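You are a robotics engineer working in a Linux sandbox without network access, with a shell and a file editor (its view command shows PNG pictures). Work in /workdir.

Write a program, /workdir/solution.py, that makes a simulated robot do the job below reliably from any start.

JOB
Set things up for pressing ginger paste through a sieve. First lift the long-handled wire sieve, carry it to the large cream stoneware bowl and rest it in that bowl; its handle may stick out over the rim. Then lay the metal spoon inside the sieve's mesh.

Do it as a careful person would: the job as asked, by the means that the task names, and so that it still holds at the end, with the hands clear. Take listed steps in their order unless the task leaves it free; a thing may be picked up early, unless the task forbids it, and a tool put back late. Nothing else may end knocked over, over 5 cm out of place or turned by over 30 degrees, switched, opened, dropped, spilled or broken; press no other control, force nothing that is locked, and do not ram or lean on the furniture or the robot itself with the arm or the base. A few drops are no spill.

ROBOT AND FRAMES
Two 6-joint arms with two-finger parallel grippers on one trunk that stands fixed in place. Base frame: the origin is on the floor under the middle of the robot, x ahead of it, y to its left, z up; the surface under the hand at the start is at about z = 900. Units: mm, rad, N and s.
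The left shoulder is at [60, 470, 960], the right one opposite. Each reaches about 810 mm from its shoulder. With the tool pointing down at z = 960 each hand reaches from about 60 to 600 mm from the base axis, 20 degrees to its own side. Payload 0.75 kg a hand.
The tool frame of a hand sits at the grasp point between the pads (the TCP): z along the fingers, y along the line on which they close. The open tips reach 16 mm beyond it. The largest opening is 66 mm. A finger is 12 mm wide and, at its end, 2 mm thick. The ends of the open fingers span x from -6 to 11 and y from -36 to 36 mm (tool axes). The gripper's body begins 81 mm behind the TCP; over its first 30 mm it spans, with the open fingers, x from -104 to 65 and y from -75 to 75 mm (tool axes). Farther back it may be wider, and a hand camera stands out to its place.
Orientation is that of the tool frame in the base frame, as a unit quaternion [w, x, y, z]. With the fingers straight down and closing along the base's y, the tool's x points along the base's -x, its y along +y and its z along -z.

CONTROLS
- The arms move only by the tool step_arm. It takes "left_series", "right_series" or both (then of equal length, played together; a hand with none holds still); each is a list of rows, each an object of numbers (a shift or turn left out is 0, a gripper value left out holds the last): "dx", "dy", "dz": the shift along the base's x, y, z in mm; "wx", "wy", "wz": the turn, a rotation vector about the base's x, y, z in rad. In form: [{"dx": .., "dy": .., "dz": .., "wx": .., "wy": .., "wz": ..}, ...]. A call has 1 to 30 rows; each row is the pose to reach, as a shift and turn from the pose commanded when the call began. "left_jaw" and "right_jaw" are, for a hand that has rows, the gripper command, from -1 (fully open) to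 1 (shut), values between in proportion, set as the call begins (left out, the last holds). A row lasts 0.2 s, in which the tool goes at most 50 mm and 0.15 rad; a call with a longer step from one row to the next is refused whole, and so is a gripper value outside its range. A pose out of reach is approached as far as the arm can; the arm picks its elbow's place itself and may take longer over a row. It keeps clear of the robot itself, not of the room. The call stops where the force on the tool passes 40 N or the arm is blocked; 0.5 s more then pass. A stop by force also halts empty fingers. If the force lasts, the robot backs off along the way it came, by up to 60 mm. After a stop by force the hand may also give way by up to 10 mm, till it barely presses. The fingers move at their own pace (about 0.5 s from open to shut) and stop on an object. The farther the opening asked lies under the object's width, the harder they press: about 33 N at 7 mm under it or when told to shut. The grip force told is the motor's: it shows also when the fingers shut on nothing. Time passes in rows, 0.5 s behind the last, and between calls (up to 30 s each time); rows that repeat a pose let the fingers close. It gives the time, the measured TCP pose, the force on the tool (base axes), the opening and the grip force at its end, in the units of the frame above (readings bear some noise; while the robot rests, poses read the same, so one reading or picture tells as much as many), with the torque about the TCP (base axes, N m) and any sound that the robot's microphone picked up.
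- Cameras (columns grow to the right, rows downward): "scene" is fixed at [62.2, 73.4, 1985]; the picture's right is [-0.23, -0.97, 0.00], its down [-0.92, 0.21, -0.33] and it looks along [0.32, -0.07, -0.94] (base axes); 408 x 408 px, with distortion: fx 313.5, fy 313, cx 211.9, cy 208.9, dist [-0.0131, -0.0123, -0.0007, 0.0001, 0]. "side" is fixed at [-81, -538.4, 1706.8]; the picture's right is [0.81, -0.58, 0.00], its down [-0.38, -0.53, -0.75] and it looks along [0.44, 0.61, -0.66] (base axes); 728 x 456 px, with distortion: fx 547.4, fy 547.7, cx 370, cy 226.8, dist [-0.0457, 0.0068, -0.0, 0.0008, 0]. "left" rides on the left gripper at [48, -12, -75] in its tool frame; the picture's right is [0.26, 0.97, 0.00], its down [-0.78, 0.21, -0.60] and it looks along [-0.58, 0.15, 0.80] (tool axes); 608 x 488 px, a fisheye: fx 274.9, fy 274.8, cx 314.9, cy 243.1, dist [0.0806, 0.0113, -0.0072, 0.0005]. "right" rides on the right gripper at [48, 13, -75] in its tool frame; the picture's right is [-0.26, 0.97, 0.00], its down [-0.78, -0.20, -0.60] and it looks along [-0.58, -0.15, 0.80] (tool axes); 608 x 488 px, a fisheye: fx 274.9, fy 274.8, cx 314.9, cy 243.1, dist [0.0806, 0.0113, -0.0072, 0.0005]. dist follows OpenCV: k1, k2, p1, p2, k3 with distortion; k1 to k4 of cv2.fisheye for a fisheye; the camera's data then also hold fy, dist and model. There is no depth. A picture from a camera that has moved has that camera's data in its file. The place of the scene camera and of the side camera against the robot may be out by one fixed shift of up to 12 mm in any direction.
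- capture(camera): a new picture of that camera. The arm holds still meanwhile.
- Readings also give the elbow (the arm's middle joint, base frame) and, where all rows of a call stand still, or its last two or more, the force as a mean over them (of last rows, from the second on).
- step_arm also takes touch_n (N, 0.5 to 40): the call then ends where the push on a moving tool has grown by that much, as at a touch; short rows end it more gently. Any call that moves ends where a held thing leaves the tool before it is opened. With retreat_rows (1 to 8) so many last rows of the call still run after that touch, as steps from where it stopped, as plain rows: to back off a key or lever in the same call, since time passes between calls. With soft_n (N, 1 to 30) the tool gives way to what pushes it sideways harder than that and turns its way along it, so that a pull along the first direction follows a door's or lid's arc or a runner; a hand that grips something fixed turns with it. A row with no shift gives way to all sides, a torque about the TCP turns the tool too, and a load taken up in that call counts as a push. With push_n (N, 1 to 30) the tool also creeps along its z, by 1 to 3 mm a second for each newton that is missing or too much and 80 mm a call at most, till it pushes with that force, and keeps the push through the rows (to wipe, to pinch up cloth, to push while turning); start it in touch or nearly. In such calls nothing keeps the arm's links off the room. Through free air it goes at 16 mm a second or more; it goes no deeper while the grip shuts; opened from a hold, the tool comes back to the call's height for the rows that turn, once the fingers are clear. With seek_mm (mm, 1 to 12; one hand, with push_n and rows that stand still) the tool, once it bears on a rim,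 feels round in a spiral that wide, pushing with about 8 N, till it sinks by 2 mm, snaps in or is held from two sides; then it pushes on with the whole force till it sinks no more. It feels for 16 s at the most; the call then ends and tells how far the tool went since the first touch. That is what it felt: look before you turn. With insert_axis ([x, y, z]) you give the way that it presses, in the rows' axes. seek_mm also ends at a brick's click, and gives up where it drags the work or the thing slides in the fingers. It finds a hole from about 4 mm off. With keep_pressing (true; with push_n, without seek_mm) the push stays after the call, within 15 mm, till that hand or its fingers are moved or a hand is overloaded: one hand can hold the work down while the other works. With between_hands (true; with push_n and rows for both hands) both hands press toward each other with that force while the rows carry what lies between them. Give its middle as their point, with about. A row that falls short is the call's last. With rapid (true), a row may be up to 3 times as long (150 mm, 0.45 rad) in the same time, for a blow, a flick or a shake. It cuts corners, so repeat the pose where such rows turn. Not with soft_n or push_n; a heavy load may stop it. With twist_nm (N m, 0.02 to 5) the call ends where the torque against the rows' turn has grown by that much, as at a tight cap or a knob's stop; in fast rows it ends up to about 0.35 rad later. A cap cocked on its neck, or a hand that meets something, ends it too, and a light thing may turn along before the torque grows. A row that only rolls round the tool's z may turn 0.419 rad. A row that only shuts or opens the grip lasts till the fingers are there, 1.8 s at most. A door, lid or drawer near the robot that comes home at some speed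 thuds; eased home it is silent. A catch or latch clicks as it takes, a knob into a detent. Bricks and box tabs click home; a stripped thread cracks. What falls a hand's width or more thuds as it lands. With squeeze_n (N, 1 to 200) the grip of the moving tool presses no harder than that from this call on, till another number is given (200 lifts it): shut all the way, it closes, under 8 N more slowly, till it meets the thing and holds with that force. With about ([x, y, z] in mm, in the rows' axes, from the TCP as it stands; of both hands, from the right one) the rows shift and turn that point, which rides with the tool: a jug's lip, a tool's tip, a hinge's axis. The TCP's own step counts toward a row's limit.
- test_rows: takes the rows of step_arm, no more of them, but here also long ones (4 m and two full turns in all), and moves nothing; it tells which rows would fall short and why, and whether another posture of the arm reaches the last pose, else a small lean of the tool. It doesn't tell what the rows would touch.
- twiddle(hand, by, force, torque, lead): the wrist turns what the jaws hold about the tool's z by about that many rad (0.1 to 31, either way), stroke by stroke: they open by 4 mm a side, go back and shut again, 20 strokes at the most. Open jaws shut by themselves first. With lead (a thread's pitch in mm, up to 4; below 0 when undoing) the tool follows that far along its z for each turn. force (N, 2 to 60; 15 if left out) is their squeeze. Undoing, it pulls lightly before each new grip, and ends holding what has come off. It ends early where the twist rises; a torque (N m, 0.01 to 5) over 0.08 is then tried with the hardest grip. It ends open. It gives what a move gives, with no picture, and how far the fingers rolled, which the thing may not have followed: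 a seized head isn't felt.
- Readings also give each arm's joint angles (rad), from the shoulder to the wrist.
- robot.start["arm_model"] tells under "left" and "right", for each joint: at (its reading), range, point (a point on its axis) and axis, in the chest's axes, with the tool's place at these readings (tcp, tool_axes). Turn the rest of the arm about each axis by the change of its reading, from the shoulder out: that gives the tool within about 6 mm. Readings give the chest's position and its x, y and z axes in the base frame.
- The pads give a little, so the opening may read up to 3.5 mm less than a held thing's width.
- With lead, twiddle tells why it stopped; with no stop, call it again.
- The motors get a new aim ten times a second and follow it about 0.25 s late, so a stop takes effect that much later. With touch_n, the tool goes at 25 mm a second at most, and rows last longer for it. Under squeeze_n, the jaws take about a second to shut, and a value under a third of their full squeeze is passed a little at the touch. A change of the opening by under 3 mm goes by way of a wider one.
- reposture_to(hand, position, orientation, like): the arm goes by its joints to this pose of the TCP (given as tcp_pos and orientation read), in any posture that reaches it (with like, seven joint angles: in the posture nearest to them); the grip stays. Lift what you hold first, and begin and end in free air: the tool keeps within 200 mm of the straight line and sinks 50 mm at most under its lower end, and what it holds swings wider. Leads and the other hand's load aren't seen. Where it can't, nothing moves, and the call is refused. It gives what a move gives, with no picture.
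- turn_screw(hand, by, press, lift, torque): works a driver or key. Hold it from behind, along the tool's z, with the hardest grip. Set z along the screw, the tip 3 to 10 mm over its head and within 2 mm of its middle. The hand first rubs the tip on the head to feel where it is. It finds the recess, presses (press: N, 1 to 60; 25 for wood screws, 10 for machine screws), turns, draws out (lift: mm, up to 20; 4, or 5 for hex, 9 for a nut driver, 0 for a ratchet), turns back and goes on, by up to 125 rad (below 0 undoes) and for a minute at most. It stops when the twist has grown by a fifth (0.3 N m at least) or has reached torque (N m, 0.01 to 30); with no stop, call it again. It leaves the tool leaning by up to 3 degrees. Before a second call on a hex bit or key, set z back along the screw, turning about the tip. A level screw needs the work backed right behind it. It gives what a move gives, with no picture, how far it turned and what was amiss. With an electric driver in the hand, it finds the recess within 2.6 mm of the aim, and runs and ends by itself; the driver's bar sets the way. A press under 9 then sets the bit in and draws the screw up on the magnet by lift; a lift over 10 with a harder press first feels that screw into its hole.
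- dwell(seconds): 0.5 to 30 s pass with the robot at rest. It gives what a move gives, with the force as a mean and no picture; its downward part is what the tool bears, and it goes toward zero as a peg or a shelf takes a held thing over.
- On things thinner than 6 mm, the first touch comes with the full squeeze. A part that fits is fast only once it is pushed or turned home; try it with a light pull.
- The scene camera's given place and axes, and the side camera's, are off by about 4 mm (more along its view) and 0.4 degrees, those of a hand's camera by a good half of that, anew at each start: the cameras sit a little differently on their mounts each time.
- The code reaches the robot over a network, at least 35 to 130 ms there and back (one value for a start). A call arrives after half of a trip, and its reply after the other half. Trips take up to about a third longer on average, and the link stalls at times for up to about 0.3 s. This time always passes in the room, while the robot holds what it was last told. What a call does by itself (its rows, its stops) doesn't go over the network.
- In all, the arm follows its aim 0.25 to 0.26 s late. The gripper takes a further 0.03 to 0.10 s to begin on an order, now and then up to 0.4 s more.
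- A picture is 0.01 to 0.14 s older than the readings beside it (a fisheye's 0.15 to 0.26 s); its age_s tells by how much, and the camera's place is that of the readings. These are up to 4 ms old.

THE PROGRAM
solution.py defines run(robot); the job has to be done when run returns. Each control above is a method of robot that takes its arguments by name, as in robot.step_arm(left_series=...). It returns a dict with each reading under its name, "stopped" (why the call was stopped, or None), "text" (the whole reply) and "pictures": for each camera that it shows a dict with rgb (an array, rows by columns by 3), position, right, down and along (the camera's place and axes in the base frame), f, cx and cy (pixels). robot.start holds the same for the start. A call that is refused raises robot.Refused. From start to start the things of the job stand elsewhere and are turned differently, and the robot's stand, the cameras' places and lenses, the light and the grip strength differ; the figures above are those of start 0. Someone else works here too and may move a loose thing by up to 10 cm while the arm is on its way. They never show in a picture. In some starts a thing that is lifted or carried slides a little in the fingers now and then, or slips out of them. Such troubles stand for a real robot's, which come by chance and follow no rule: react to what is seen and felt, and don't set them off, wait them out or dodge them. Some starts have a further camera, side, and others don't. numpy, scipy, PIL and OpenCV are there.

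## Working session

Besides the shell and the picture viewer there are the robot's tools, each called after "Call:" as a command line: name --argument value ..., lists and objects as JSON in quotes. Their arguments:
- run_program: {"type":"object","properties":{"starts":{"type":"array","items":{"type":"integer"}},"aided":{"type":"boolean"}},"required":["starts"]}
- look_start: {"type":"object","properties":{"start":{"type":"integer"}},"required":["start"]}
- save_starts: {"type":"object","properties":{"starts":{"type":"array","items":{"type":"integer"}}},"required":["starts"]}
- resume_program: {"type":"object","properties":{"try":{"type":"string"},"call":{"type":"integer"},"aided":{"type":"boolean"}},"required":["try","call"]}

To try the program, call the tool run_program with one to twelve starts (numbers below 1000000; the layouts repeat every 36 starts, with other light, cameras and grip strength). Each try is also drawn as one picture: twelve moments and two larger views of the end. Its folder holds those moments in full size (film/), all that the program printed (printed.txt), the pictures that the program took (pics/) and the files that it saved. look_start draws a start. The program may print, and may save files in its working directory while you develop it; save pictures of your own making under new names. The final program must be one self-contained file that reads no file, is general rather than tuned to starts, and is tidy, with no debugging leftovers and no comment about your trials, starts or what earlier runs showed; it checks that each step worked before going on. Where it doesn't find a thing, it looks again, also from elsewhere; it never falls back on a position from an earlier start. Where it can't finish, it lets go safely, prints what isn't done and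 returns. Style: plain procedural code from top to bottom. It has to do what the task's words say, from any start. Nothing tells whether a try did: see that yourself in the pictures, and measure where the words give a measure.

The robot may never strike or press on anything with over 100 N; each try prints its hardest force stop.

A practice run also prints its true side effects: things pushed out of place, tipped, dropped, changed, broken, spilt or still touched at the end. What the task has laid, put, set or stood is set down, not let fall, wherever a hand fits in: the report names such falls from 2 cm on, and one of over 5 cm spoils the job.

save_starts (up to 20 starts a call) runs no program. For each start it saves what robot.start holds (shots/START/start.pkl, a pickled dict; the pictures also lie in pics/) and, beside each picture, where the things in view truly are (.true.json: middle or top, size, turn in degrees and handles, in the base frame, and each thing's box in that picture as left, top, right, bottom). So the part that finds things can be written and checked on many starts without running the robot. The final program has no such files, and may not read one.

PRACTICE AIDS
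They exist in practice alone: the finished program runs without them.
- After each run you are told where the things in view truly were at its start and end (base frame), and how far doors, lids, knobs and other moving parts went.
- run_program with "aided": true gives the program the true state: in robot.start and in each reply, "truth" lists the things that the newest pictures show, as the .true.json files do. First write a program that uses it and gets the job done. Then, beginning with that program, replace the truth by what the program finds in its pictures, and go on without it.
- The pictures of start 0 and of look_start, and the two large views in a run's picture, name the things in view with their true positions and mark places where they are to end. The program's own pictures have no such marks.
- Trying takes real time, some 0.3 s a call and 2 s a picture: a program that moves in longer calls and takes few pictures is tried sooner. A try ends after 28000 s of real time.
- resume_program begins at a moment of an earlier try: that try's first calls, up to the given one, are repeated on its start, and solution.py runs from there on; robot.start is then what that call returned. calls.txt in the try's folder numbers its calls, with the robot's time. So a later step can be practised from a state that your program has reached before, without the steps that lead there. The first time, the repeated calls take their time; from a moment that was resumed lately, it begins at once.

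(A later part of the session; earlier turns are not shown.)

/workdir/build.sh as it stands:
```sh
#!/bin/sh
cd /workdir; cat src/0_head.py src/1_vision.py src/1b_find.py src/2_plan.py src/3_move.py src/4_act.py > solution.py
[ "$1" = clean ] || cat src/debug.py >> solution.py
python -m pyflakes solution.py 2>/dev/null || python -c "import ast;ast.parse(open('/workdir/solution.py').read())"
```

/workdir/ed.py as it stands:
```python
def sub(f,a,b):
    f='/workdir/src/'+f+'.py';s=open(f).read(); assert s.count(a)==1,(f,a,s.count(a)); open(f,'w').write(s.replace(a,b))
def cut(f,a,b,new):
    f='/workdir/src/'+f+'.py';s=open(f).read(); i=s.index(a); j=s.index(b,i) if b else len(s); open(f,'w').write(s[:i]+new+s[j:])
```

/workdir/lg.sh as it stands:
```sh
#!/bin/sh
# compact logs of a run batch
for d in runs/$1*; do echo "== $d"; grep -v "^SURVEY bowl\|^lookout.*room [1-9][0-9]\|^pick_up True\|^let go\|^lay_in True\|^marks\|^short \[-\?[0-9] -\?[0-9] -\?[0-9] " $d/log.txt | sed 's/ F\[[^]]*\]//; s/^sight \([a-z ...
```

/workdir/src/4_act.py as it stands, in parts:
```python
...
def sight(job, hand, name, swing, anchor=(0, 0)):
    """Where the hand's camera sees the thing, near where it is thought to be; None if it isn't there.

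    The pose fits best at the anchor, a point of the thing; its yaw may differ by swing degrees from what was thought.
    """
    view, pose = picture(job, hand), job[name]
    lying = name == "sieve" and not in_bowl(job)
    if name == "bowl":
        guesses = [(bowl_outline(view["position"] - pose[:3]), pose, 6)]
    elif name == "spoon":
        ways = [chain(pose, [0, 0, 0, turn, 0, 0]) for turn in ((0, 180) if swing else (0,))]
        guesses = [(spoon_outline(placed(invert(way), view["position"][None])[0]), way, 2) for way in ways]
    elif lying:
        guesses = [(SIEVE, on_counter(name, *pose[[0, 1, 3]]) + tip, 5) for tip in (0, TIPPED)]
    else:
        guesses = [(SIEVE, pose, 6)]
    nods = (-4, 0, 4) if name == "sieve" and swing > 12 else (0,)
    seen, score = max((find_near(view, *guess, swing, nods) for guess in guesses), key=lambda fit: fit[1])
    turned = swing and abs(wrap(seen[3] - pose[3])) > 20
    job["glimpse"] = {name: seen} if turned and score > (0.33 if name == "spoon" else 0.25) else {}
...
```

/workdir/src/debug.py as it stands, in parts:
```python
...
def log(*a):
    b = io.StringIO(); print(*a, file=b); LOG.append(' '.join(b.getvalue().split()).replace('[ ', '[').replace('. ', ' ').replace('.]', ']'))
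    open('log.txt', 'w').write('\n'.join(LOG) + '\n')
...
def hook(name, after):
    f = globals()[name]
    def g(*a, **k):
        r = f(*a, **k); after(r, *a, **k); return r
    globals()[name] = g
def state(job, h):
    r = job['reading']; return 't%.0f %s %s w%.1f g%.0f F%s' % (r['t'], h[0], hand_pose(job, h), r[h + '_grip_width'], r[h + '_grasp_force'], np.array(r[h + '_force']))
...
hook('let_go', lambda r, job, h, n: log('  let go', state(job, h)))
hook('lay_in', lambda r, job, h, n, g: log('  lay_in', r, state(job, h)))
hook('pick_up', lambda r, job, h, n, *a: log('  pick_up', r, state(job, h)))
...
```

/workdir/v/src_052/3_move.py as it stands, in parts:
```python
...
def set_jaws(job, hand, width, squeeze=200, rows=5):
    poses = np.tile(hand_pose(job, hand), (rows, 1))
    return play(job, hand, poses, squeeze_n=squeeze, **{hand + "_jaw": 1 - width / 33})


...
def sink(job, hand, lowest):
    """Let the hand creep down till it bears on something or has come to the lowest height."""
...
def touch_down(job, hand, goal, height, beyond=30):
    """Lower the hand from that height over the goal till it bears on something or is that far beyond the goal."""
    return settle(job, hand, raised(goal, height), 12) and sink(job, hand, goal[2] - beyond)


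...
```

```bash
cd /workdir; cat ends.py; ls runs/058_start2025; python ends.py 058 3
```

```text
import sys,glob,cv2,numpy as np
from lib0 import tile
ims=[]
for d in sorted(glob.glob(f'runs/{sys.argv[1]}*')):
    f=[p for p in sorted(glob.glob(d+'/pics/*.png')) if p.endswith(('left.png','right.png'))][-1]
    im=cv2.imread(f)[0:400,100:500];im=cv2.resize(im,(280,280));cv2.putText(im,d[14:],(4,18),0,0.6,(0,255,255),2);ims.append(im)
cv2.imwrite('v/b.png',tile(ims,int(sys.argv[2])))
calls.txt
film
film.png
fit14.npz
fit17.npz
fit21.npz
fit53.npz
fit56.npz
fit60.npz
log.txt
pics
printed.txt
solution.py
```

View /workdir/v/b.png

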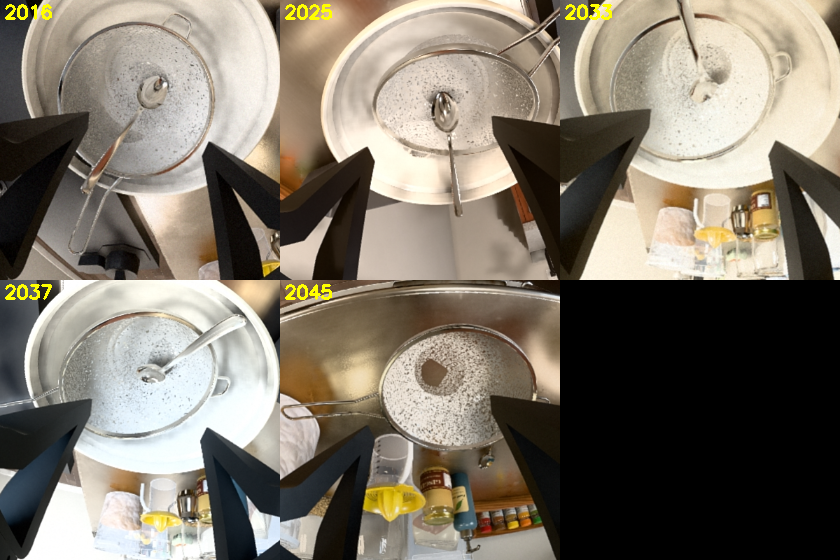

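```bash
cd /workdir; for f in runs/0[3-5]*/log.txt; do awk -v f=$f '/^PLAN/{n=$2} /^follow/{h=$0; fl=1} /^touch/{if(n=="spoon"&&fl){sub(/.*held/,"",h); sub(/pic.*/,"",h); print substr(f,6,14), $NF, $(NF-6), $(NF-5), h} fl=0}' $f; done | sort -k2 -n | awk '{printf "%s\n",$0}' | tail -42
```

```text
051_start2018/ -12 w1.1 g33  [10 7 -2 44 0 -93] 
057_start2022/ -8 w1.5 g30  [-11 9 13 43 10 -96] 
038_start122/l -7 w4.9 g25  [-7 15 6 46 24 -71] 
037_start130/l -5 w1.3 g33  [-3 6 6 42 8 -94] 
046_start1028/ -4 w1.4 g29  [-25 8 -8 -176 10 108] 
046_start1034/ -4 w7.6 g33  [-25 1 18 167 28 29] 
051_start2040/ -4 w0.0 g29  [12 6 -9 31 -3 -90] 
057_start2042/ -4 w5.2 g22  [0 23 10 75 23 -86] 
041_start1018/ -3 w4.6 g27  [8 12 13 153 38 48] 
041_start1019/ -3 w1.5 g33  [8 12 4 44 1 -93] 
044_start1018/ -3 w3.5 g31  [5 15 5 30 12 -61] 
038_start110/l -2 w0.0 g29  [11 7 -2 33 -1 -94] 
045_start1027/ -2 w0.3 g34  [4 6 -7 48 -32 -112] 
051_start2044/ -2 w0.0 g32  [16 8 -5 14 -7 -95] 
058_start2033/ -2 w1.6 g28  [-31 4 1 176 9 95] 
034_start122/l -1 w1.5 g26  [-21 9 -1 168 -8 86] 
043_start1018/ -1 w2.6 g31  [13 13 9 12 11 -33] 
046_start1043/ -1 w3.6 g20  [5 10 10 44 31 -62] 
057_start3055/ -1 w1.5 g31  [-2 1 7 145 -9 87] 
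034_start130/l 1 w3.6 g33  [10 10 9 31 23 -56] 
051_start2030/ 1 w1.6 g21  [-27 4 -5 73 -42 -93] 
037_start110/l 2 w1.4 g29  [-19 8 -2 79 -22 -88] 
039_start123/l 2 w1.3 g33  [4 14 11 25 27 -50] 
051_start2019/ 3 w5.5 g32  [-7 8 11 29 39 -42] 
058_start2016/ 3 w0.4 g27  [10 4 -3 35 -6 -92] 
038_start111/l 4 w1.4 g33  [-2 11 10 31 31 -52] 
048_start1017/ 4 w3.8 g24  [12 -2 22 177 16 6] 
051_start2038/ 4 w4.2 g23  [3 14 8 29 15 -54] 
037_start122/l 5 w1.5 g25  [-12 13 -8 57 -17 -91] 
045_start1018/ 5 w3.5 g31  [4 12 10 32 22 -58] 
051_start2051/ 5 w1.1 g26  [-3 9 3 37 8 -96] 
058_start2037/ 5 w0.0 g33  [1 -1 -8 165 13 93] 
045_start1032/ 6 w3.4 g33  [7 13 10 25 24 -49] 
049_start1043/ 6 w1.6 g20  [7 8 6 49 3 -93] 
057_start3054/ 7 w3.0 g33  [10 7 18 2 6 -8] 
051_start2031/ 13 w1.4 g26  [-3 11 -18 23 -23 -134] 
057_start2017/ 13 w1.3 g33  [10 17 7 166 7 70] 
034_start123/l 17 w0.2 g34  [7 13 3 31 5 -90] 
039_start136/l 21 w3.4 g28  [22 4 14 -7 -25 -18] 
057_start2021/ 32 w1.5 g33  [-30 7 -12 178 10 152] 
058_start2025/ 39 w1.4 g34  [-28 5 2 118 30 -113] 
```

```bash
cd /workdir; cat > e_tmp.py <<'EOF'
from ed import *
sub('4_act','''        if name == "spoon":
            return touch_down(job, hand, goal, 40, -6)
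''','''        if name == "spoon":  # hanging head down, it touches early and has to turn in an eased grip
            return (touch_down(job, hand, goal, 40, -6) and set_jaws(job, hand, 0, squeeze=4)
                    and sink(job, hand, goal[2] + 8))
''')
sub('debug',"hook('lay_in', lambda r, job, h, n, g: log('  lay_in', r, state(job, h)))","hook('lay_in', lambda r, job, h, n, g: log('  lay_in' if n == 'sieve' else '  laid', r, state(job, h)))")
EOF
python e_tmp.py; ./build.sh
```

```text
(no output)
```

Call:
run_program --starts '[2045,2025,2021,2037,136,123]' --aided true

```text
start 2045: the program ran to its end; ended at 567 s after 267 calls; force stops 0; side effects: sieve was let fall 3 cm into its place; picture: runs/059_start2045/film.png
truly, at the start (base frame, mm): sieve middle [400.0, -180.0, 946.0], turned -90.0 degrees; stoneware mixing bowl middle [399.0, 145.0, 962.0], turned 176.0 degrees; spoon middle [580.0, -80.0, 909.0], turned 0.0 degrees; batter tub lid middle [473.0, -485.0, 1105.0], turned -90.0 degrees; batter tub middle [473.0, -485.0, 1003.0], turned -90.0 degrees; yellow citrus reamer middle [574.0, -287.0, 1030.0], turned -90.0 degrees; spare tub lid middle [627.0, -659.0, 1107.0], turned -90.0 degrees; juicer cup middle [566.0, -286.0, 961.0], turned -90.0 degrees; spare tub middle [627.0, -662.0, 1004.0], turned -90.0 degrees
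truly, at the end (base frame, mm): sieve middle [360.0, 71.0, 990.0], turned -115.0 degrees; stoneware mixing bowl middle [401.0, 149.0, 962.0], turned 176.0 degrees; spoon middle [362.0, 104.0, 985.0], turned 46.0 degrees; batter tub lid middle [473.0, -485.0, 1105.0], turned -90.0 degrees; batter tub middle [473.0, -485.0, 1003.0], turned -90.0 degrees; spare tub lid middle [627.0, -659.0, 1107.0], turned -90.0 degrees; yellow citrus reamer middle [574.0, -287.0, 1030.0], turned -90.0 degrees
truly, parts that move: hand soap pump slides from 0 (shut) to 12 (open) mm: -0 at the start, -0 to -0 on the way, -0 at the end; front lid clip turns from 0 (shut) to 110 (open) degrees: 0 at the start, 0 to 0 on the way, 0 at the end; cupboard light switch turns from -26 (shut) to 26 (open) degrees: 26 at the start, 26 to 26 on the way, 26 at the end; left lid clip turns from 0 (shut) to 110 (open) degrees: 0 at the start, 0 to 0 on the way, 0 at the end
Done: the sieve rests in the bowl and the spoon lies in its mesh.

start 2025: the program ran to its end; ended at 289 s after 156 calls; force stops 0; side effects: none; picture: runs/059_start2025/film.png
truly, at the start (base frame, mm): sieve middle [350.0, -280.0, 946.0], turned -90.0 degrees; stoneware mixing bowl middle [400.0, 20.0, 962.0], turned -90.0 degrees; spoon middle [588.0, -164.0, 909.0], turned 179.0 degrees; yellow citrus reamer middle [524.0, -387.0, 1030.0], turned -90.0 degrees; juicer cup middle [516.0, -386.0, 961.0], turned -90.0 degrees; batter tub lid middle [423.0, -585.0, 1105.0], turned -90.0 degrees; hand soap pump middle [675.0, -236.0, 1091.0], slid to -0.0 (shut 0.0, open 12.0); gold jar lid middle [644.0, -303.0, 1022.0], turned -70.0 degrees; batter tub middle [423.0, -585.0, 1003.0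], turned -90.0 degrees
truly, at the end (base frame, mm): sieve middle [312.0, 0.0, 990.0], turned -169.0 degrees; stoneware mixing bowl middle [399.0, 20.0, 962.0], turned -92.0 degrees; spoon middle [381.0, 60.0, 971.0], turned -82.0 degrees; batter tub lid middle [424.0, -585.0, 1105.0], turned -91.0 degrees; batter tub middle [424.0, -585.0, 1003.0], turned -91.0 degrees; yellow citrus reamer middle [524.0, -387.0, 1030.0], turned -90.0 degrees; juicer cup middle [516.0, -386.0, 961.0], turned -90.0 degrees; spare tub lid middle [577.0, -759.0, 1107.0], turned -90.0 degrees
truly, parts that move: hand soap pump slides from 0 (shut) to 12 (open) mm: -0 at the start, -0 to -0 on the way, -0 at the end; front lid clip turns from 0 (shut) to 110 (open) degrees: 0 at the start, 0 to 0 on the way, 0 at the end; left lid clip turns from 0 (shut) to 110 (open) degrees: 0 at the start, 0 to 0 on the way, 0 at the end
Done: the sieve rests in the bowl and the spoon lies in its mesh.

start 2021: the program ran to its end; ended at 207 s after 117 calls; force stops 0; side effects: none; picture: runs/059_start2021/film.png
truly, at the start (base frame, mm): sieve middle [350.0, -230.0, 946.0], turned -90.0 degrees; stoneware mixing bowl middle [400.0, 70.0, 962.0], turned -90.0 degrees; spoon middle [582.0, -112.0, 909.0], turned 180.0 degrees; yellow citrus reamer middle [524.0, -337.0, 1030.0], turned -90.0 degrees; batter tub lid middle [423.0, -535.0, 1105.0], turned -90.0 degrees; juicer cup middle [516.0, -337.0, 961.0], turned -90.0 degrees; batter tub middle [423.0, -535.0, 1003.0], turned -90.0 degrees; gold jar lid middle [644.0, -253.0, 1022.0], turned -70.0 degrees; hand soap pump middle [675.0, -186.0, 1091.0], slid to -0.0 (shut 0.0, open 12.0)
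truly, at the end (base frame, mm): sieve middle [320.0, 26.0, 991.0], turned -150.0 degrees; stoneware mixing bowl middle [399.0, 69.0, 962.0], turned -88.0 degrees; spoon middle [364.0, 98.0, 975.0], turned -98.0 degrees; batter tub lid middle [423.0, -535.0, 1105.0], turned -90.0 degrees; batter tub middle [423.0, -535.0, 1003.0], turned -90.0 degrees; yellow citrus reamer middle [524.0, -337.0, 1030.0], turned -90.0 degrees; spare tub lid middle [577.0, -709.0, 1107.0], turned -90.0 degrees; juicer cup middle [516.0, -337.0, 961.0], turned -90.0 degrees
truly, parts that move: hand soap pump slides from 0 (shut) to 12 (open) mm: -0 at the start, -0 to -0 on the way, -0 at the end; front lid clip turns from 0 (shut) to 110 (open) degrees: 0 at the start, 0 to 0 on the way, 0 at the end; left lid clip turns from 0 (shut) to 110 (open) degrees: 0 at the start, 0 to 0 on the way, 0 at the end; back lid clip turns from 0 (shut) to 110 (open) degrees: 0 at the start, 0 to 0 on the way, 0 at the end
Done: the sieve rests in the bowl and the spoon lies in its mesh.

start 2037: the program ran to its end; ended at 333 s after 175 calls; force stops 0; side effects: none; picture: runs/059_start2037/film.png
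truly, at the start (base frame, mm): sieve middle [350.0, -280.0, 946.0], turned -90.0 degrees; stoneware mixing bowl middle [400.0, 20.0, 962.0], turned -90.0 degrees; spoon middle [577.0, -157.0, 909.0], turned 173.0 degrees; yellow citrus reamer middle [524.0, -387.0, 1030.0], turned -90.0 degrees; batter tub lid middle [423.0, -585.0, 1105.0], turned -90.0 degrees; juicer cup middle [516.0, -386.0, 961.0], turned -90.0 degrees; batter tub middle [423.0, -585.0, 1003.0], turned -90.0 degrees; gold jar lid middle [644.0, -303.0, 1022.0], turned -70.0 degrees; hand soap pump middle [675.0, -236.0, 1091.0], slid to -0.0 (shut 0.0, open 12.0); ginger paste jar middle [644.0, -303.0, 962.0], turned -70.0 degrees
truly, at the end (base frame, mm): sieve middle [311.0, 5.0, 989.0], turned -172.0 degrees; stoneware mixing bowl middle [395.0, 19.0, 962.0], turned -85.0 degrees; spoon middle [402.0, 47.0, 966.0], turned -117.0 degrees; batter tub lid middle [423.0, -585.0, 1105.0], turned -90.0 degrees; batter tub middle [423.0, -585.0, 1003.0], turned -90.0 degrees; yellow citrus reamer middle [524.0, -387.0, 1030.0], turned -90.0 degrees; juicer cup middle [516.0, -386.0, 961.0], turned -90.0 degrees; spare tub lid middle [577.0, -759.0, 1107.0], turned -90.0 degrees
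truly, parts that move: hand soap pump slides from 0 (shut) to 12 (open) mm: -0 at the start, -0 to -0 on the way, -0 at the end; left lid clip turns from 0 (shut) to 110 (open) degrees: 0 at the start, 0 to 0 on the way, 0 at the end; front lid clip turns from 0 (shut) to 110 (open) degrees: 0 at the start, 0 to 0 on the way, 0 at the end
Done: the sieve rests in the bowl and the spoon lies in its mesh.

start 136: the program ran to its end; ended at 505 s after 181 calls; force stops 1, the hardest at 40 N; side effects: none; picture: runs/059_start136/film.png
truly, at the start (base frame, mm): sieve middle [400.0, -80.0, 946.0], turned -90.0 degrees; stoneware mixing bowl middle [450.0, 220.0, 962.0], turned -90.0 degrees; spoon middle [635.0, 99.0, 909.0], turned -87.0 degrees; batter tub lid middle [473.0, -385.0, 1105.0], turned -90.0 degrees; batter tub middle [473.0, -385.0, 1003.0], turned -90.0 degrees; spare tub lid middle [627.0, -559.0, 1107.0], turned -90.0 degrees; spare tub middle [627.0, -562.0, 1004.0], turned -90.0 degrees; yellow citrus reamer middle [574.0, -187.0, 1030.0], turned -90.0 degrees; juicer cup middle [566.0, -186.0, 961.0], turned -90.0 degrees
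truly, at the end (base frame, mm): sieve middle [401.0, 298.0, 991.0], turned 122.0 degrees; stoneware mixing bowl middle [450.0, 221.0, 962.0], turned -92.0 degrees; spoon middle [734.0, 111.0, 909.0], turned -97.0 degrees; batter tub lid middle [473.0, -385.0, 1105.0], turned -90.0 degrees; batter tub middle [473.0, -385.0, 1003.0], turned -90.0 degrees; spare tub lid middle [627.0, -559.0, 1107.0], turned -90.0 degrees
truly, parts that move: hand soap pump slides from 0 (shut) to 12 (open) mm: -0 at the start, -0 to -0 on the way, -0 at the end; front lid clip turns from 0 (shut) to 110 (open) degrees: 0 at the start, 0 to 0 on the way, 0 at the end; left lid clip turns from 0 (shut) to 110 (open) degrees: 0 at the start, 0 to 0 on the way, 0 at the end
Not done: the spoon is not in the sieve; it did not work out in twenty goes

start 123: the program ran to its end; ended at 975 s after 414 calls; force stops 0; side effects: none; picture: runs/059_start123/film.png
truly, at the start (base frame, mm): sieve middle [400.0, -180.0, 946.0], turned -90.0 degrees; stoneware mixing bowl middle [408.0, 153.0, 962.0], turned 91.0 degrees; spoon middle [646.0, 28.0, 909.0], turned 155.0 degrees; batter tub lid middle [473.0, -485.0, 1105.0], turned -90.0 degrees; batter tub middle [473.0, -485.0, 1003.0], turned -90.0 degrees; yellow citrus reamer middle [574.0, -287.0, 1030.0], turned -90.0 degrees; spare tub lid middle [627.0, -659.0, 1107.0], turned -90.0 degrees; juicer cup middle [566.0, -286.0, 961.0], turned -90.0 degrees; spare tub middle [627.0, -662.0, 1004.0], turned -90.0 degrees
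truly, at the end (base frame, mm): sieve middle [348.0, 87.0, 990.0], turned -133.0 degrees; stoneware mixing bowl middle [408.0, 153.0, 962.0], turned 92.0 degrees; spoon middle [664.0, 29.0, 909.0], turned 124.0 degrees; batter tub lid middle [473.0, -485.0, 1105.0], turned -90.0 degrees; batter tub middle [473.0, -485.0, 1003.0], turned -90.0 degrees; spare tub lid middle [627.0, -659.0, 1107.0], turned -90.0 degrees; yellow citrus reamer middle [574.0, -287.0, 1030.0], turned -90.0 degrees
truly, parts that move: hand soap pump slides from 0 (shut) to 12 (open) mm: -0 at the start, -0 to -0 on the way, -0 at the end; front lid clip turns from 0 (shut) to 110 (open) degrees: 0 at the start, 0 to 0 on the way, 0 at the end; left lid clip turns from 0 (shut) to 110 (open) degrees: 0 at the start, 0 to 0 on the way, 0 at the end
Not done: the spoon is not in the sieve; it did not work out in twenty goes
```

```bash
cd /workdir; ./lg.sh 059_start136 | head -70; ./lg.sh 059_start123 | head -90
```

```text
== runs/059_start136
SURVEY spoon 0.50 [0 8 5 -0]
PLAN sieve cost 4.7 right [63 -53 -14 -125 14 -19] via [408 -13 980 -179 -6 0]
  see sieve 0.40 err [0 -10 0 0 1 -2] pic 11
  see sieve 0.34 err [1 -3 0 0 -0 -2] pic 15
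sq200 in hand [64 -51 -13 -125 15 -17] sieve [980 -90 -7 -0] t39 r [348 -81 960 147 19 -23] w2.2 g28
touch True t59 r [348 34 964 56 14 -18] w3.1 g28 dz -3
SURVEY spoon 0.44 [0 8 5 -0]
PLAN sieve cost 0.8 left [116 0 -7 180 22 0] via None
rest cost 0.2 [437 238 998 125 31 0] hand [381 319 1044 -55 12 0]
  see bowl 0.54 err [8 3 3 1 -2 1] pic 45
  see sieve 0.45 err [-1 -7 0 -1 -3 -2] pic 48
  see sieve 0.46 err [11 -6 0 -1 -4 -1] pic 54
  see sieve 0.41 err [7 -4 0 -1 -3 -2] pic 57
light t114 l [302 -19 957 -1 28 3] w21.4 g11
sq200 in hand [108 5 -7 171 43 13] sieve [986 -178 16 6] t120 l [302 -19 1009 -1 28 3] w22.6 g28
rest cost 0.1 [449 237 998 125 28 0] hand [392 318 1042 -55 17 0]
follow False 0.65 | 0.56 held [103 1 -6 173 42 12] pic 73
touch True t148 l [395 318 1034 -55 18 1] w22.8 g9 dz -8
SURVEY spoon 0.42 [1 7 5 -0]
PLAN spoon cost 18.9 right [80 -33 15 108 56 0] via [503 101 888 -81 5 -15]
  see spoon 0.41 err [-8 -19 0 1 4 8] pic 96
sunk True t206 r [632 25 911 26 57 0] w4.5 g0
STOP t207 r [618 18 917 26 55 -0] w4.3 g0 goal [504 24 914 26 41 0] (right hand): the force on the tool passed its limit at 40
dragged t212 r [618 16 958 25 58 1] w4.3 g0 spoon [734 111 900 -97 -2 17]
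short [8 9 14 -1 1 1] of [507 -90 1180 21 46 7]
SURVEY spoon 0.64 [0 -3 0 2]
PLAN spoon cost 485165253.5 left [-70 0 16 40 52 14] via [447 -40 900 -19 0 0]
SURVEY spoon 0.62 [1 0 -0 2]
PLAN spoon cost 485165254.7 left [-70 0 16 40 52 14] via [468 -15 900 -14 0 0]
SURVEY spoon 0.59 [0 1 -0 2]
PLAN spoon cost 485165253.3 left [-70 0 16 40 52 14] via [453 -46 900 -11 0 0]
SURVEY spoon 0.61 [1 0 0 2]
PLAN spoon cost 485165252.8 left [-70 0 16 40 52 14] via [445 -30 900 -20 0 0]
SURVEY spoon 0.63 [0 7 -2 2]
PLAN spoon cost 656.8 left [47 -33 15 57 56 -0] via [693 243 903 -100 -9 -14]
SURVEY spoon 0.62 [0 -3 0 2]
PLAN spoon cost 485165253.7 left [-70 0 16 40 52 14] via [446 -36 900 -24 0 0]
SURVEY spoon 0.62 [1 1 -0 2]
PLAN spoon cost 485165253.5 left [-70 0 16 40 52 14] via [452 -31 900 -18 0 0]
SURVEY spoon 0.60 [1 1 -0 2]
PLAN spoon cost 485165253.6 left [-70 0 16 40 52 14] via [451 -35 900 -26 0 0]
SURVEY spoon 0.59 [0 1 -0 2]
PLAN spoon cost 485165253.3 left [-70 0 16 40 52 14] via [452 -14 900 -5 0 0]
SURVEY spoon 0.60 [1 1 0 2]
PLAN spoon cost 485165253.3 left [-70 0 16 40 52 14] via [460 -21 900 -4 0 0]
SURVEY spoon 0.63 [0 1 -0 2]
PLAN spoon cost 485165253.1 left [-70 0 16 40 52 14] via [450 -31 900 -23 0 0]
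SURVEY spoon 0.60 [1 1 -0 2]
PLAN spoon cost 485165253.7 left [-70 0 16 40 52 14] via [471 -31 900 -17 0 0]
SURVEY spoon 0.61 [0 1 -0 2]
PLAN spoon cost 485165253.8 left [-70 0 16 40 52 14] via [447 -32 900 -24 0 0]
SURVEY spoon 0.63 [0 1 -0 2]
PLAN spoon cost 485165254.0 left [-70 0 16 40 52 14] via [471 -36 900 -11 0 0]
SURVEY spoon 0.63 [0 0 -0 2]
PLAN spoon cost 485165254.0 left [-70 0 16 40 52 14] via [453 -15 900 -11 0 0]
SURVEY spoon 0.61 [0 1 -0 2]
PLAN spoon cost 485165253.3 left [-70 0 16 40 52 14] via [445 -27 900 -18 0 0]
SURVEY spoon 0.60 [1 1 0 2]
PLAN spoon cost 485165252.9 left [-70 0 16 40 52 14] via [450 -39 900 -25 0 0]
END sieve [440 238 997 122 17 2] spoon [734 111 900 -97 -2 17] bowl [450 221]
== runs/059_start123
SURVEY spoon 0.62 [10 -7 -2 -0]
PLAN sieve cost 3.1 right [116 0 -7 180 25 0] via None
rest cost 6.1 [401 137 998 -135 22 0] hand [327 63 1028 45 22 -0]
  see bowl 0.68 err [3 -5 -2 -1 1 -1] pic 13
  see sieve 0.46 err [-1 -6 0 -2 3 -1] pic 16
  see sieve 0.33 err [-23 22 0 11 -8 2] pic 20
SURVEY spoon 0.61 [10 -7 -2 -0]
PLAN sieve cost 10.5 right [14 -81 -14 -165 14 -19] via [406 -112 980 -105 -6 0]
  see sieve 0.38 err [1 -8 0 -1 3 -2] pic 29
  see sieve 0.35 err [0 -5 0 -2 2 -1] pic 33
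sq200 in hand [16 -81 -13 -166 13 -15] sieve [982 -92 -8 2] t77 r [367 -169 964 103 20 -19] w4.1 g33
route room -0 top 1154
touch True t92 r [321 -104 967 89 14 -18] w3.8 g33 dz 1
short [0 -0 15 0 2 -1] of [322 -103 1180 90 13 -19]
SURVEY spoon 0.60 [10 -7 -2 -0]
PLAN sieve cost 2.6 right [116 0 -7 180 22 0] via None
rest cost 6.1 [401 137 998 -135 22 0] hand [327 63 1028 45 22 -0]
  see bowl 0.67 err [3 -5 -2 -1 0 -1] pic 62
  see sieve 0.46 err [-4 -4 0 -0 2 3] pic 65
  see sieve 0.44 err [-4 -1 0 0 2 1] pic 69
light t141 r [377 -216 960 80 28 1] w22.9 g10
sq200 in hand [115 -1 -10 173 44 9] sieve [992 -99 16 6] t146 r [378 -216 1014 80 28 1] w22.5 g33
rest cost 5.1 [400 136 998 -135 22 0] hand [327 63 1031 45 23 -0]
short [-13 -31 -3 -2 10 4] of [327 63 1166 45 23 -0]
follow False 0.64 | 0.63 held [114 3 -7 173 46 7] pic 84
touch True t169 r [327 63 1043 44 25 1] w22.7 g10 dz 12
SURVEY spoon 0.62 [10 -8 -2 -0]
PLAN spoon cost 11.5 right [64 12 15 -94 56 0] via [561 -71 899 153 1 16]
  see spoon 0.43 err [-7 -10 -3 2 3 4] pic 105
sunk True t224 r [601 54 921 60 58 -1] w4.1 g0
dragged t232 r [513 -28 959 59 42 -1] w4.1 g0 spoon [647 30 900 154 -2 17]
short [4 2 -12 -1 -1 0] of [479 -59 1180 62 46 -6]
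SURVEY spoon 0.66 [3 -4 -2 2]
PLAN spoon cost 12.3 right [63 12 15 -92 56 -0] via [557 -67 900 152 1 16]
  see spoon 0.42 err [-11 -8 -1 3 8 -24] pic 129
sunk True t284 r [598 60 918 60 57 -0] w4.0 g0
dragged t292 r [511 -24 957 59 42 0] w4.1 g0 spoon [647 25 900 148 -2 17]
SURVEY spoon 0.64 [5 -4 -3 2]
PLAN spoon cost 13.0 right [63 17 15 -86 56 -0] via [558 -71 900 145 -1 16]
  see spoon 0.39 err [-9 -10 -1 -6 1 -23] pic 154
sunk True t342 r [598 62 918 60 57 -1] w4.3 g0
dragged t349 r [512 -22 959 59 42 -1] w4.3 g0 spoon [645 20 900 143 -2 17]
short [7 7 11 0 1 -0] of [475 -55 1180 63 46 -6]
SURVEY spoon 0.70 [7 -6 -3 2]
PLAN spoon cost 12.8 right [61 17 15 -81 56 0] via [557 -77 902 140 -2 16]
  see spoon 0.39 err [-8 -9 -1 -2 3 -22] pic 176
sunk True t401 r [600 58 918 60 57 -0] w3.1 g0
dragged t409 r [514 -23 960 60 42 -0] w3.2 g0 spoon [645 18 900 140 -2 17]
short [7 5 13 1 1 -1] of [476 -57 1180 63 46 -6]
SURVEY spoon 0.67 [9 -9 -4 2]
PLAN spoon cost 12.7 right [61 22 15 -78 56 0] via [560 -82 901 137 -3 16]
  see spoon 0.41 err [-7 -6 -3 -1 4 -22] pic 199
sunk True t458 r [601 60 917 59 58 -0] w2.9 g0
dragged t466 r [514 -21 958 59 43 0] w3.1 g0 spoon [647 19 900 139 -2 17]
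short [8 5 15 1 1 -1] of [475 -56 1180 62 46 -5]
SURVEY spoon 0.68 [5 -7 -3 2]
PLAN spoon cost 13.2 right [61 22 15 -78 56 0] via [558 -79 902 137 -3 16]
  see spoon 0.42 err [-7 -6 -4 -2 4 -21] pic 221
sunk True t517 r [600 60 917 59 57 -0] w4.9 g0
dragged t525 r [515 -22 960 59 42 -1] w4.9 g0 spoon [647 19 900 139 -2 17]
short [6 4 16 0 1 -0] of [477 -56 1180 62 46 -6]
SURVEY spoon 0.68 [5 -6 -3 2]
PLAN spoon cost 13.1 right [60 22 15 -77 56 0] via [558 -78 902 137 -3 16]
  see spoon 0.41 err [-7 -8 -3 -1 5 -20] pic 244
sunk True t574 r [601 60 917 59 58 -0] w5.0 g0
dragged t581 r [514 -24 958 59 42 -0] w5.2 g0 spoon [650 21 900 138 -2 17]
short [8 5 14 0 1 -1] of [476 -57 1180 62 46 -5]
SURVEY spoon 0.68 [6 -6 -3 2]
PLAN spoon cost 13.3 right [60 27 15 -76 56 0] via [561 -77 901 136 -4 16]
  see spoon 0.41 err [-7 -7 -3 -1 4 -21] pic 267
sunk True t630 r [601 58 917 58 57 -0] w4.0 g0
dragged t638 r [515 -24 961 58 42 0] w4.1 g0 spoon [651 22 900 138 -2 17]
short [7 4 15 1 1 -1] of [477 -58 1180 61 46 -5]
SURVEY spoon 0.71 [7 -8 -2 2]
PLAN spoon cost 13.5 right [61 27 15 -77 56 -0] via [563 -77 900 136 -3 16]
  see spoon 0.41 err [-7 -9 -3 1 6 -21] pic 291
sunk True t684 r [603 58 918 59 57 -1] w4.1 g0
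dragged t692 r [517 -25 960 59 42 -1] w4.1 g0 spoon [654 23 900 136 -2 17]
short [7 5 14 1 1 -1] of [478 -59 1180 63 46 -6]
SURVEY spoon 0.66 [7 -8 -2 2]
PLAN spoon cost 14.7 right [60 32 15 -76 56 0] via [566 -76 899 135 -4 16]
  see spoon 0.39 err [-10 -7 -2 -2 4 -21] pic 313
sunk True t741 r [600 60 917 59 57 -1] w4.3 g0
dragged t749 r [513 -23 959 58 42 -1] w4.3 g0 spoon [652 20 900 135 -2 14]
short [6 6 12 0 1 -0] of [476 -56 1180 61 46 -5]
SURVEY spoon 0.60 [7 -10 3 2]
PLAN spoon cost 13.0 right [62 22 15 -84 56 0] via [563 -81 900 138 -2 16]
  see spoon 0.41 err [-6 -5 -2 -0 2 -18] pic 336
sunk True t799 r [603 62 917 53 57 1] w4.7 g0
```

```bash
cd /workdir; grep -H "sunk\|dragged\|STOP" runs/0[345]*/log.txt | grep -v 059_start123 | sed 's/runs\///; s/\/log.txt//; s/ w[0-9.]* g0//' | cut -c1-150; diff <(sed -n '/^def drag_spoon/,/^def pick_up/p' runs/039_start123/solution.py) <(sed -n '/^def drag_spoon/,/^def pick_up/p' solution.py); grep -n "sunk" runs/059_start123/log.txt | head -3;  sed -n 106,122p runs/059_start123/calls.txt | cut -c1-220
```

```text
030_start123:dragged t233 r [492 -44 959 54 42 -1] F[-1 0 -7] spoon [648 29 900 152 -2 14]
030_start123:dragged t291 r [493 -38 958 54 42 -0] F[1 0 -7] spoon [649 32 900 148 -2 17]
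030_start123:dragged t346 r [489 -40 958 59 42 0] F[-0 0 -7] spoon [650 32 900 148 -2 17]
030_start123:dragged t401 r [490 -35 958 54 42 0] F[2 2 -6] spoon [649 29 900 143 -2 17]
030_start123:dragged t454 r [489 -33 959 54 41 0] F[1 1 -6] spoon [649 29 900 143 -2 17]
030_start123:dragged t513 r [484 -30 958 53 41 1] F[0 -0 -7] spoon [649 29 900 143 -2 17]
030_start123:STOP t560 r [561 32 974 42 58 3] F[-7 -6 -2] goal [558 30 952 46 56 -0] (right hand): the force on the tool passed its limit at 40
030_start123:dragged t613 r [485 -33 958 54 41 1] F[1 1 -6] spoon [649 29 900 143 -2 17]
030_start123:dragged t671 r [505 -46 958 53 42 2] F[-0 0 -8] spoon [649 29 900 143 -2 17]
030_start123:dragged t723 r [490 -34 960 54 41 1] F[5 5 -4] spoon [649 29 900 143 -2 17]
030_start123:dragged t776 r [490 -30 958 54 41 0] F[-1 -1 -7] spoon [649 29 900 143 -2 17]
030_start123:dragged t830 r [493 -31 959 54 42 -0] F[1 -1 -8] spoon [654 34 900 138 -2 17]
032_start123:dragged t232 r [495 -43 958 53 42 -0] F[2 -0 -7] spoon [647 30 900 152 -2 17]
032_start123:dragged t289 r [494 -30 958 54 42 0] F[1 2 -7] spoon [644 23 900 146 -2 17]
032_start123:dragged t346 r [512 -47 959 55 42 -0] F[0 0 -9] spoon [643 20 900 144 -2 14]
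032_start123:dragged t404 r [496 -32 959 54 42 0] F[2 4 -6] spoon [647 24 900 142 -2 17]
032_start123:dragged t460 r [514 -42 960 49 42 1] F[3 3 -6] spoon [646 22 900 140 -2 14]
034_start123:sunk True t134 r [588 46 917 54 57 -0] F[4 1 7]
034_start123:dragged t141 r [502 -36 958 54 42 -0] F[2 1 -7] spoon [648 31 900 151 -2 17]
034_start123:sunk True t193 r [594 63 917 54 57 -0] F[15 13 10]
034_start123:dragged t200 r [509 -22 958 54 42 -1] F[-0 -0 -8] spoon [641 21 900 146 -2 17]
034_start123:sunk True t252 r [589 58 917 55 57 -1] F[7 5 9]
034_start123:dragged t259 r [520 -40 960 55 42 -1] F[1 -1 -7] spoon [561 -87 900 146 -2 17]
034_start130:sunk True t159 r [602 54 923 44 54 -0] F[21 21 10]
034_start130:dragged t167 r [493 6 959 43 39 0] F[3 2 -6] spoon [535 -44 900 173 -2 17]
037_start122:sunk True t131 r [693 -58 921 23 57 0] F[-3 -1 7]
037_start122:dragged t139 r [577 -86 960 23 42 0] F[2 2 -7] spoon [518 -79 900 -1 -2 17]
037_start130:sunk True t131 r [605 61 921 49 57 -1] F[10 10 7]
037_start130:dragged t139 r [496 14 960 49 42 -2] F[1 0 -8] spoon [567 -32 900 -180 -2 17]
037_start130:STOP t196 r [572 -17 967 11 41 4] w1.4 g33 F[-8 -9 0] goal [558 -32 1067 6 49 13] (right hand): the force on the tool passed its limit at
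037_start136:STOP t194 l [348 3 1058 1 28 2] w21.1 g26 F[-10 27 -15] goal [328 56 1176 7 32 -10] (left hand): the force on the tool passed its limit a
037_start136:STOP t268 l [633 86 978 -43 39 15] F[20 -16 12] goal [634 88 961 -42 38 14] (left hand): the force on the tool passed its limit at 40
037_start136:STOP t322 l [638 78 975 -43 41 16] F[12 -9 7] goal [638 73 928 -42 39 14] (left hand): the force on the tool passed its limit at 42
037_start136:STOP t331 l [636 73 1008 -87 45 24] F[29 -16 8] goal [636 73 944 -86 40 21] (left hand): the force on the tool passed its limit at 40
037_start136:STOP t334 l [638 69 1015 -94 42 30] F[23 -13 14] goal [636 73 944 -86 40 21] (left hand): the force on the tool passed its limit at 41
037_start136:STOP t346 l [633 70 989 -86 43 22] F[20 -9 8] goal [636 73 944 -86 40 21] (left hand): the arm was blocked (forearm on something out
037_start136:STOP t348 l [635 70 990 -87 43 23] F[23 -12 9] goal [636 73 944 -86 40 21] (left hand): the force on the tool passed its limit at 40
037_start136:STOP t354 l [638 70 993 -84 45 21] F[12 -7 4] goal [636 73 930 -86 39 20] (left hand): the force on the tool passed its limit at 40
037_start136:STOP t414 l [635 96 971 -53 35 16] F[20 -14 9] goal [635 98 961 -52 35 15] (left hand): the force on the tool passed its limit at 40
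037_start136:STOP t469 l [636 75 971 -43 41 14] F[20 -16 10] goal [638 73 928 -43 39 14] (left hand): the force on the tool passed its limit at 40
037_start136:sunk True t529 r [620 8 911 36 56 -0] F[7 7 8]
037_start136:dragged t536 r [510 2 953 36 41 -1] F[-1 -1 -8] spoon [633 102 900 -81 -2 17]
037_start136:STOP t588 l [602 83 1020 -41 56 9] F[-2 2 1] goal [601 91 952 -46 48 14] (left hand): the force on the tool passed its limit at 40
037_start136:sunk True t754 r [634 31 915 21 62 4] F[7 9 10]
037_start136:dragged t763 r [538 16 962 19 48 3] F[10 12 -5] spoon [634 102 900 -78 -2 17]
037_start136:STOP t826 l [641 74 982 -48 42 16] F[3 -2 5] goal [640 77 961 -48 41 15] (left hand): the force on the tool passed its limit at 40
037_start136:STOP t831 l [641 77 979 -47 42 16] F[10 -9 8] goal [641 75 928 -47 39 15] (left hand): the force on the tool passed its limit at 40
037_start136:STOP t840 l [639 72 990 -81 43 21] F[9 -2 4] goal [640 75 944 -80 40 19] (left hand): the arm was blocked (forearm on something out
037_start136:STOP t843 l [641 74 990 -81 43 22] F[25 -13 10] goal [640 75 944 -80 40 19] (left hand): the force on the tool passed its limit at 40
037_start136:STOP t853 l [636 64 990 -81 44 21] F[18 -10 6] goal [640 75 944 -80 40 19] (left hand): the arm was blocked (forearm on something out
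037_start136:STOP t856 l [637 67 990 -81 43 22] F[9 -6 2] goal [640 75 944 -80 40 19] (left hand): the force on the tool passed its limit at 40
037_start136:STOP t860 l [640 70 1006 -79 46 22] F[4 -2 2] goal [640 75 930 -79 39 18] (left hand): the force on the tool passed its limit at 40
038_start136:sunk True t476 r [621 16 914 26 57 0] F[-2 -1 8]
038_start136:dragged t483 r [513 8 955 26 43 -1] F[10 15 -3] spoon [624 100 900 -77 -2 17]
038_start136:sunk True t544 r [610 14 911 37 57 -0] F[4 4 9]
038_start136:dragged t552 r [500 6 953 36 42 -1] F[-2 0 -9] spoon [624 100 900 -77 -2 17]
038_start136:sunk True t612 r [612 16 912 27 57 0] w5.0 g1 F[4 8 9]
038_start136:dragged t620 r [502 8 956 26 42 -0] F[7 11 -5] spoon [624 100 900 -77 -2 17]
038_start136:sunk True t680 r [613 16 912 27 57 0] F[8 10 9]
038_start136:dragged t688 r [504 7 954 27 42 -0] F[-0 -0 -8] spoon [624 100 900 -77 -2 17]
038_start136:sunk True t748 r [610 15 912 27 57 -0] F[-1 1 9]
038_start136:dragged t755 r [503 7 954 27 43 -1] F[-0 1 -8] spoon [624 100 900 -77 -2 17]
038_start136:sunk True t815 r [613 17 912 27 57 0] F[-6 -4 8]
038_start136:dragged t822 r [504 7 954 26 42 -1] F[-2 -2 -8] spoon [624 100 900 -77 -2 17]
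038_start136:sunk True t880 r [607 15 911 36 57 1] F[-2 -2 8]
038_start136:dragged t888 r [498 7 956 36 42 -1] F[4 7 -6] spoon [624 100 900 -77 -2 17]
038_start136:sunk True t948 r [618 15 912 27 57 0] F[4 6 10]
038_start136:dragged t956 r [510 7 953 26 42 -1] F[-2 -1 -10] spoon [625 101 900 -75 -2 17]
039_start123:sunk True t137 r [600 58 919 59 57 0] F[15 10 8]
039_start123:dragged t145 r [514 -26 957 59 42 -0] F[-0 -0 -8] spoon [645 25 900 153 0 4]
039_start123:sunk True t199 r [602 58 921 59 57 -1] F[15 11 8]
039_start123:dragged t207 r [515 -24 960 60 42 -1] F[-1 -1 -9] spoon [583 -47 900 139 -2 14]
039_start136:sunk True t281 r [633 28 916 32 57 -0] F[10 10 8]
039_start136:dragged t289 r [518 24 964 32 42 -1] F[2 3 -6] spoon [513 89 900 -87 -2 17]
039_start136:sunk True t345 r [522 24 918 38 45 -0] F[2 3 8]
039_start136:dragged t353 r [417 -29 960 38 30 0] F[-1 -1 -10] spoon [438 29 900 -104 -2 17]
044_start1018:STOP t445 l [367 -86 1108 -74 44 4] w0.0 g24 F[2 -3 4] goal [360 -78 1105 -74 44 3] (left hand): the held thing left the tool; the comma
046_start1043:STOP t114 r [473 -155 963 93 23 3] F[2 1 3] goal [471 -156 954 93 22 4] (right hand): the force on the tool passed its limit at 40
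051_start2031:sunk True t180 r [600 60 920 59 57 -0] F[14 10 8]
051_start2031:dragged t187 r [514 -24 958 59 42 -0] F[2 1 -7] spoon [645 26 900 151 -2 17]
051_start2031:sunk True t239 r [602 56 922 60 57 -1] F[20 15 8]
051_start2031:dragged t247 r [515 -28 958 60 42 -1] F[-0 0 -8] spoon [610 -28 901 148 -4 177]
051_start2031:sunk True t305 r [572 2 921 59 45 0] F[7 5 6]
051_start2031:dragged t312 r [485 -82 967 58 30 -0] F[0 -1 -6] spoon [510 -120 901 156 -4 177]
051_start2038:sunk True t364 r [603 50 923 50 54 -0] F[19 16 10]
051_start2038:dragged t372 r [504 -16 962 50 38 -0] F[4 5 -6] spoon [533 -65 900 164 -2 17]
051_start2044:sunk True t371 r [627 28 914 27 57 0] F[12 15 8]
051_start2044:dragged t378 r [516 -0 954 26 42 -0] F[2 4 -6] spoon [548 81 900 -70 0 4]
051_start2044:sunk True t432 r [583 33 920 28 53 0] F[4 6 9]
051_start2044:dragged t440 r [474 -15 960 28 38 1] F[1 -0 -8] spoon [424 22 900 -74 -2 17]
057_start2042:STOP t166 r [581 -115 1109 0 54 2] w0.0 g17 F[10 10 6] goal [577 -120 1097 1 53 0] (right hand): the held thing left the tool; the comma
059_start136:sunk True t206 r [632 25 911 26 57 0] F[9 13 8]
059_start136:STOP t207 r [618 18 917 26 55 -0] F[-19 -21 -0] goal [504 24 914 26 41 0] (right hand): the force on the tool passed its limit at 40
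059_start136:dragged t212 r [618 16 958 25 58 1] F[7 5 -7] spoon [734 111 900 -97 -2 17]
059_start2037:STOP t172 r [367 19 999 109 30 -0] w5.5 g24 F[-8 -9 -5] goal [368 20 1009 109 31 -1] (right hand): the held thing left the tool; the com
50:sunk True t224 r [601 54 921 60 58 -1] w4.1 g0 F[17 13 8]
58:sunk True t284 r [598 60 918 60 57 -0] w4.0 g0 F[14 11 7]
66:sunk True t342 r [598 62 918 60 57 -1] w4.3 g0 F[9 7 7]
106 211.6 s step_arm
107 213.0 s step_arm
108 214.2 s step_arm
109 215.2 s step_arm
110 216.7 s step_arm
111 218.1 s step_arm
112 220.1 s step_arm
113 222.0 s step_arm
114 224.0 s step_arm
115 228.6 s step_arm
116 230.1 s step_arm
117 231.7 s step_arm
118 231.8 s capture
119 235.7 s step_arm
120 236.9 s step_arm
121 240.7 s step_arm
122 240.7 s capture
```

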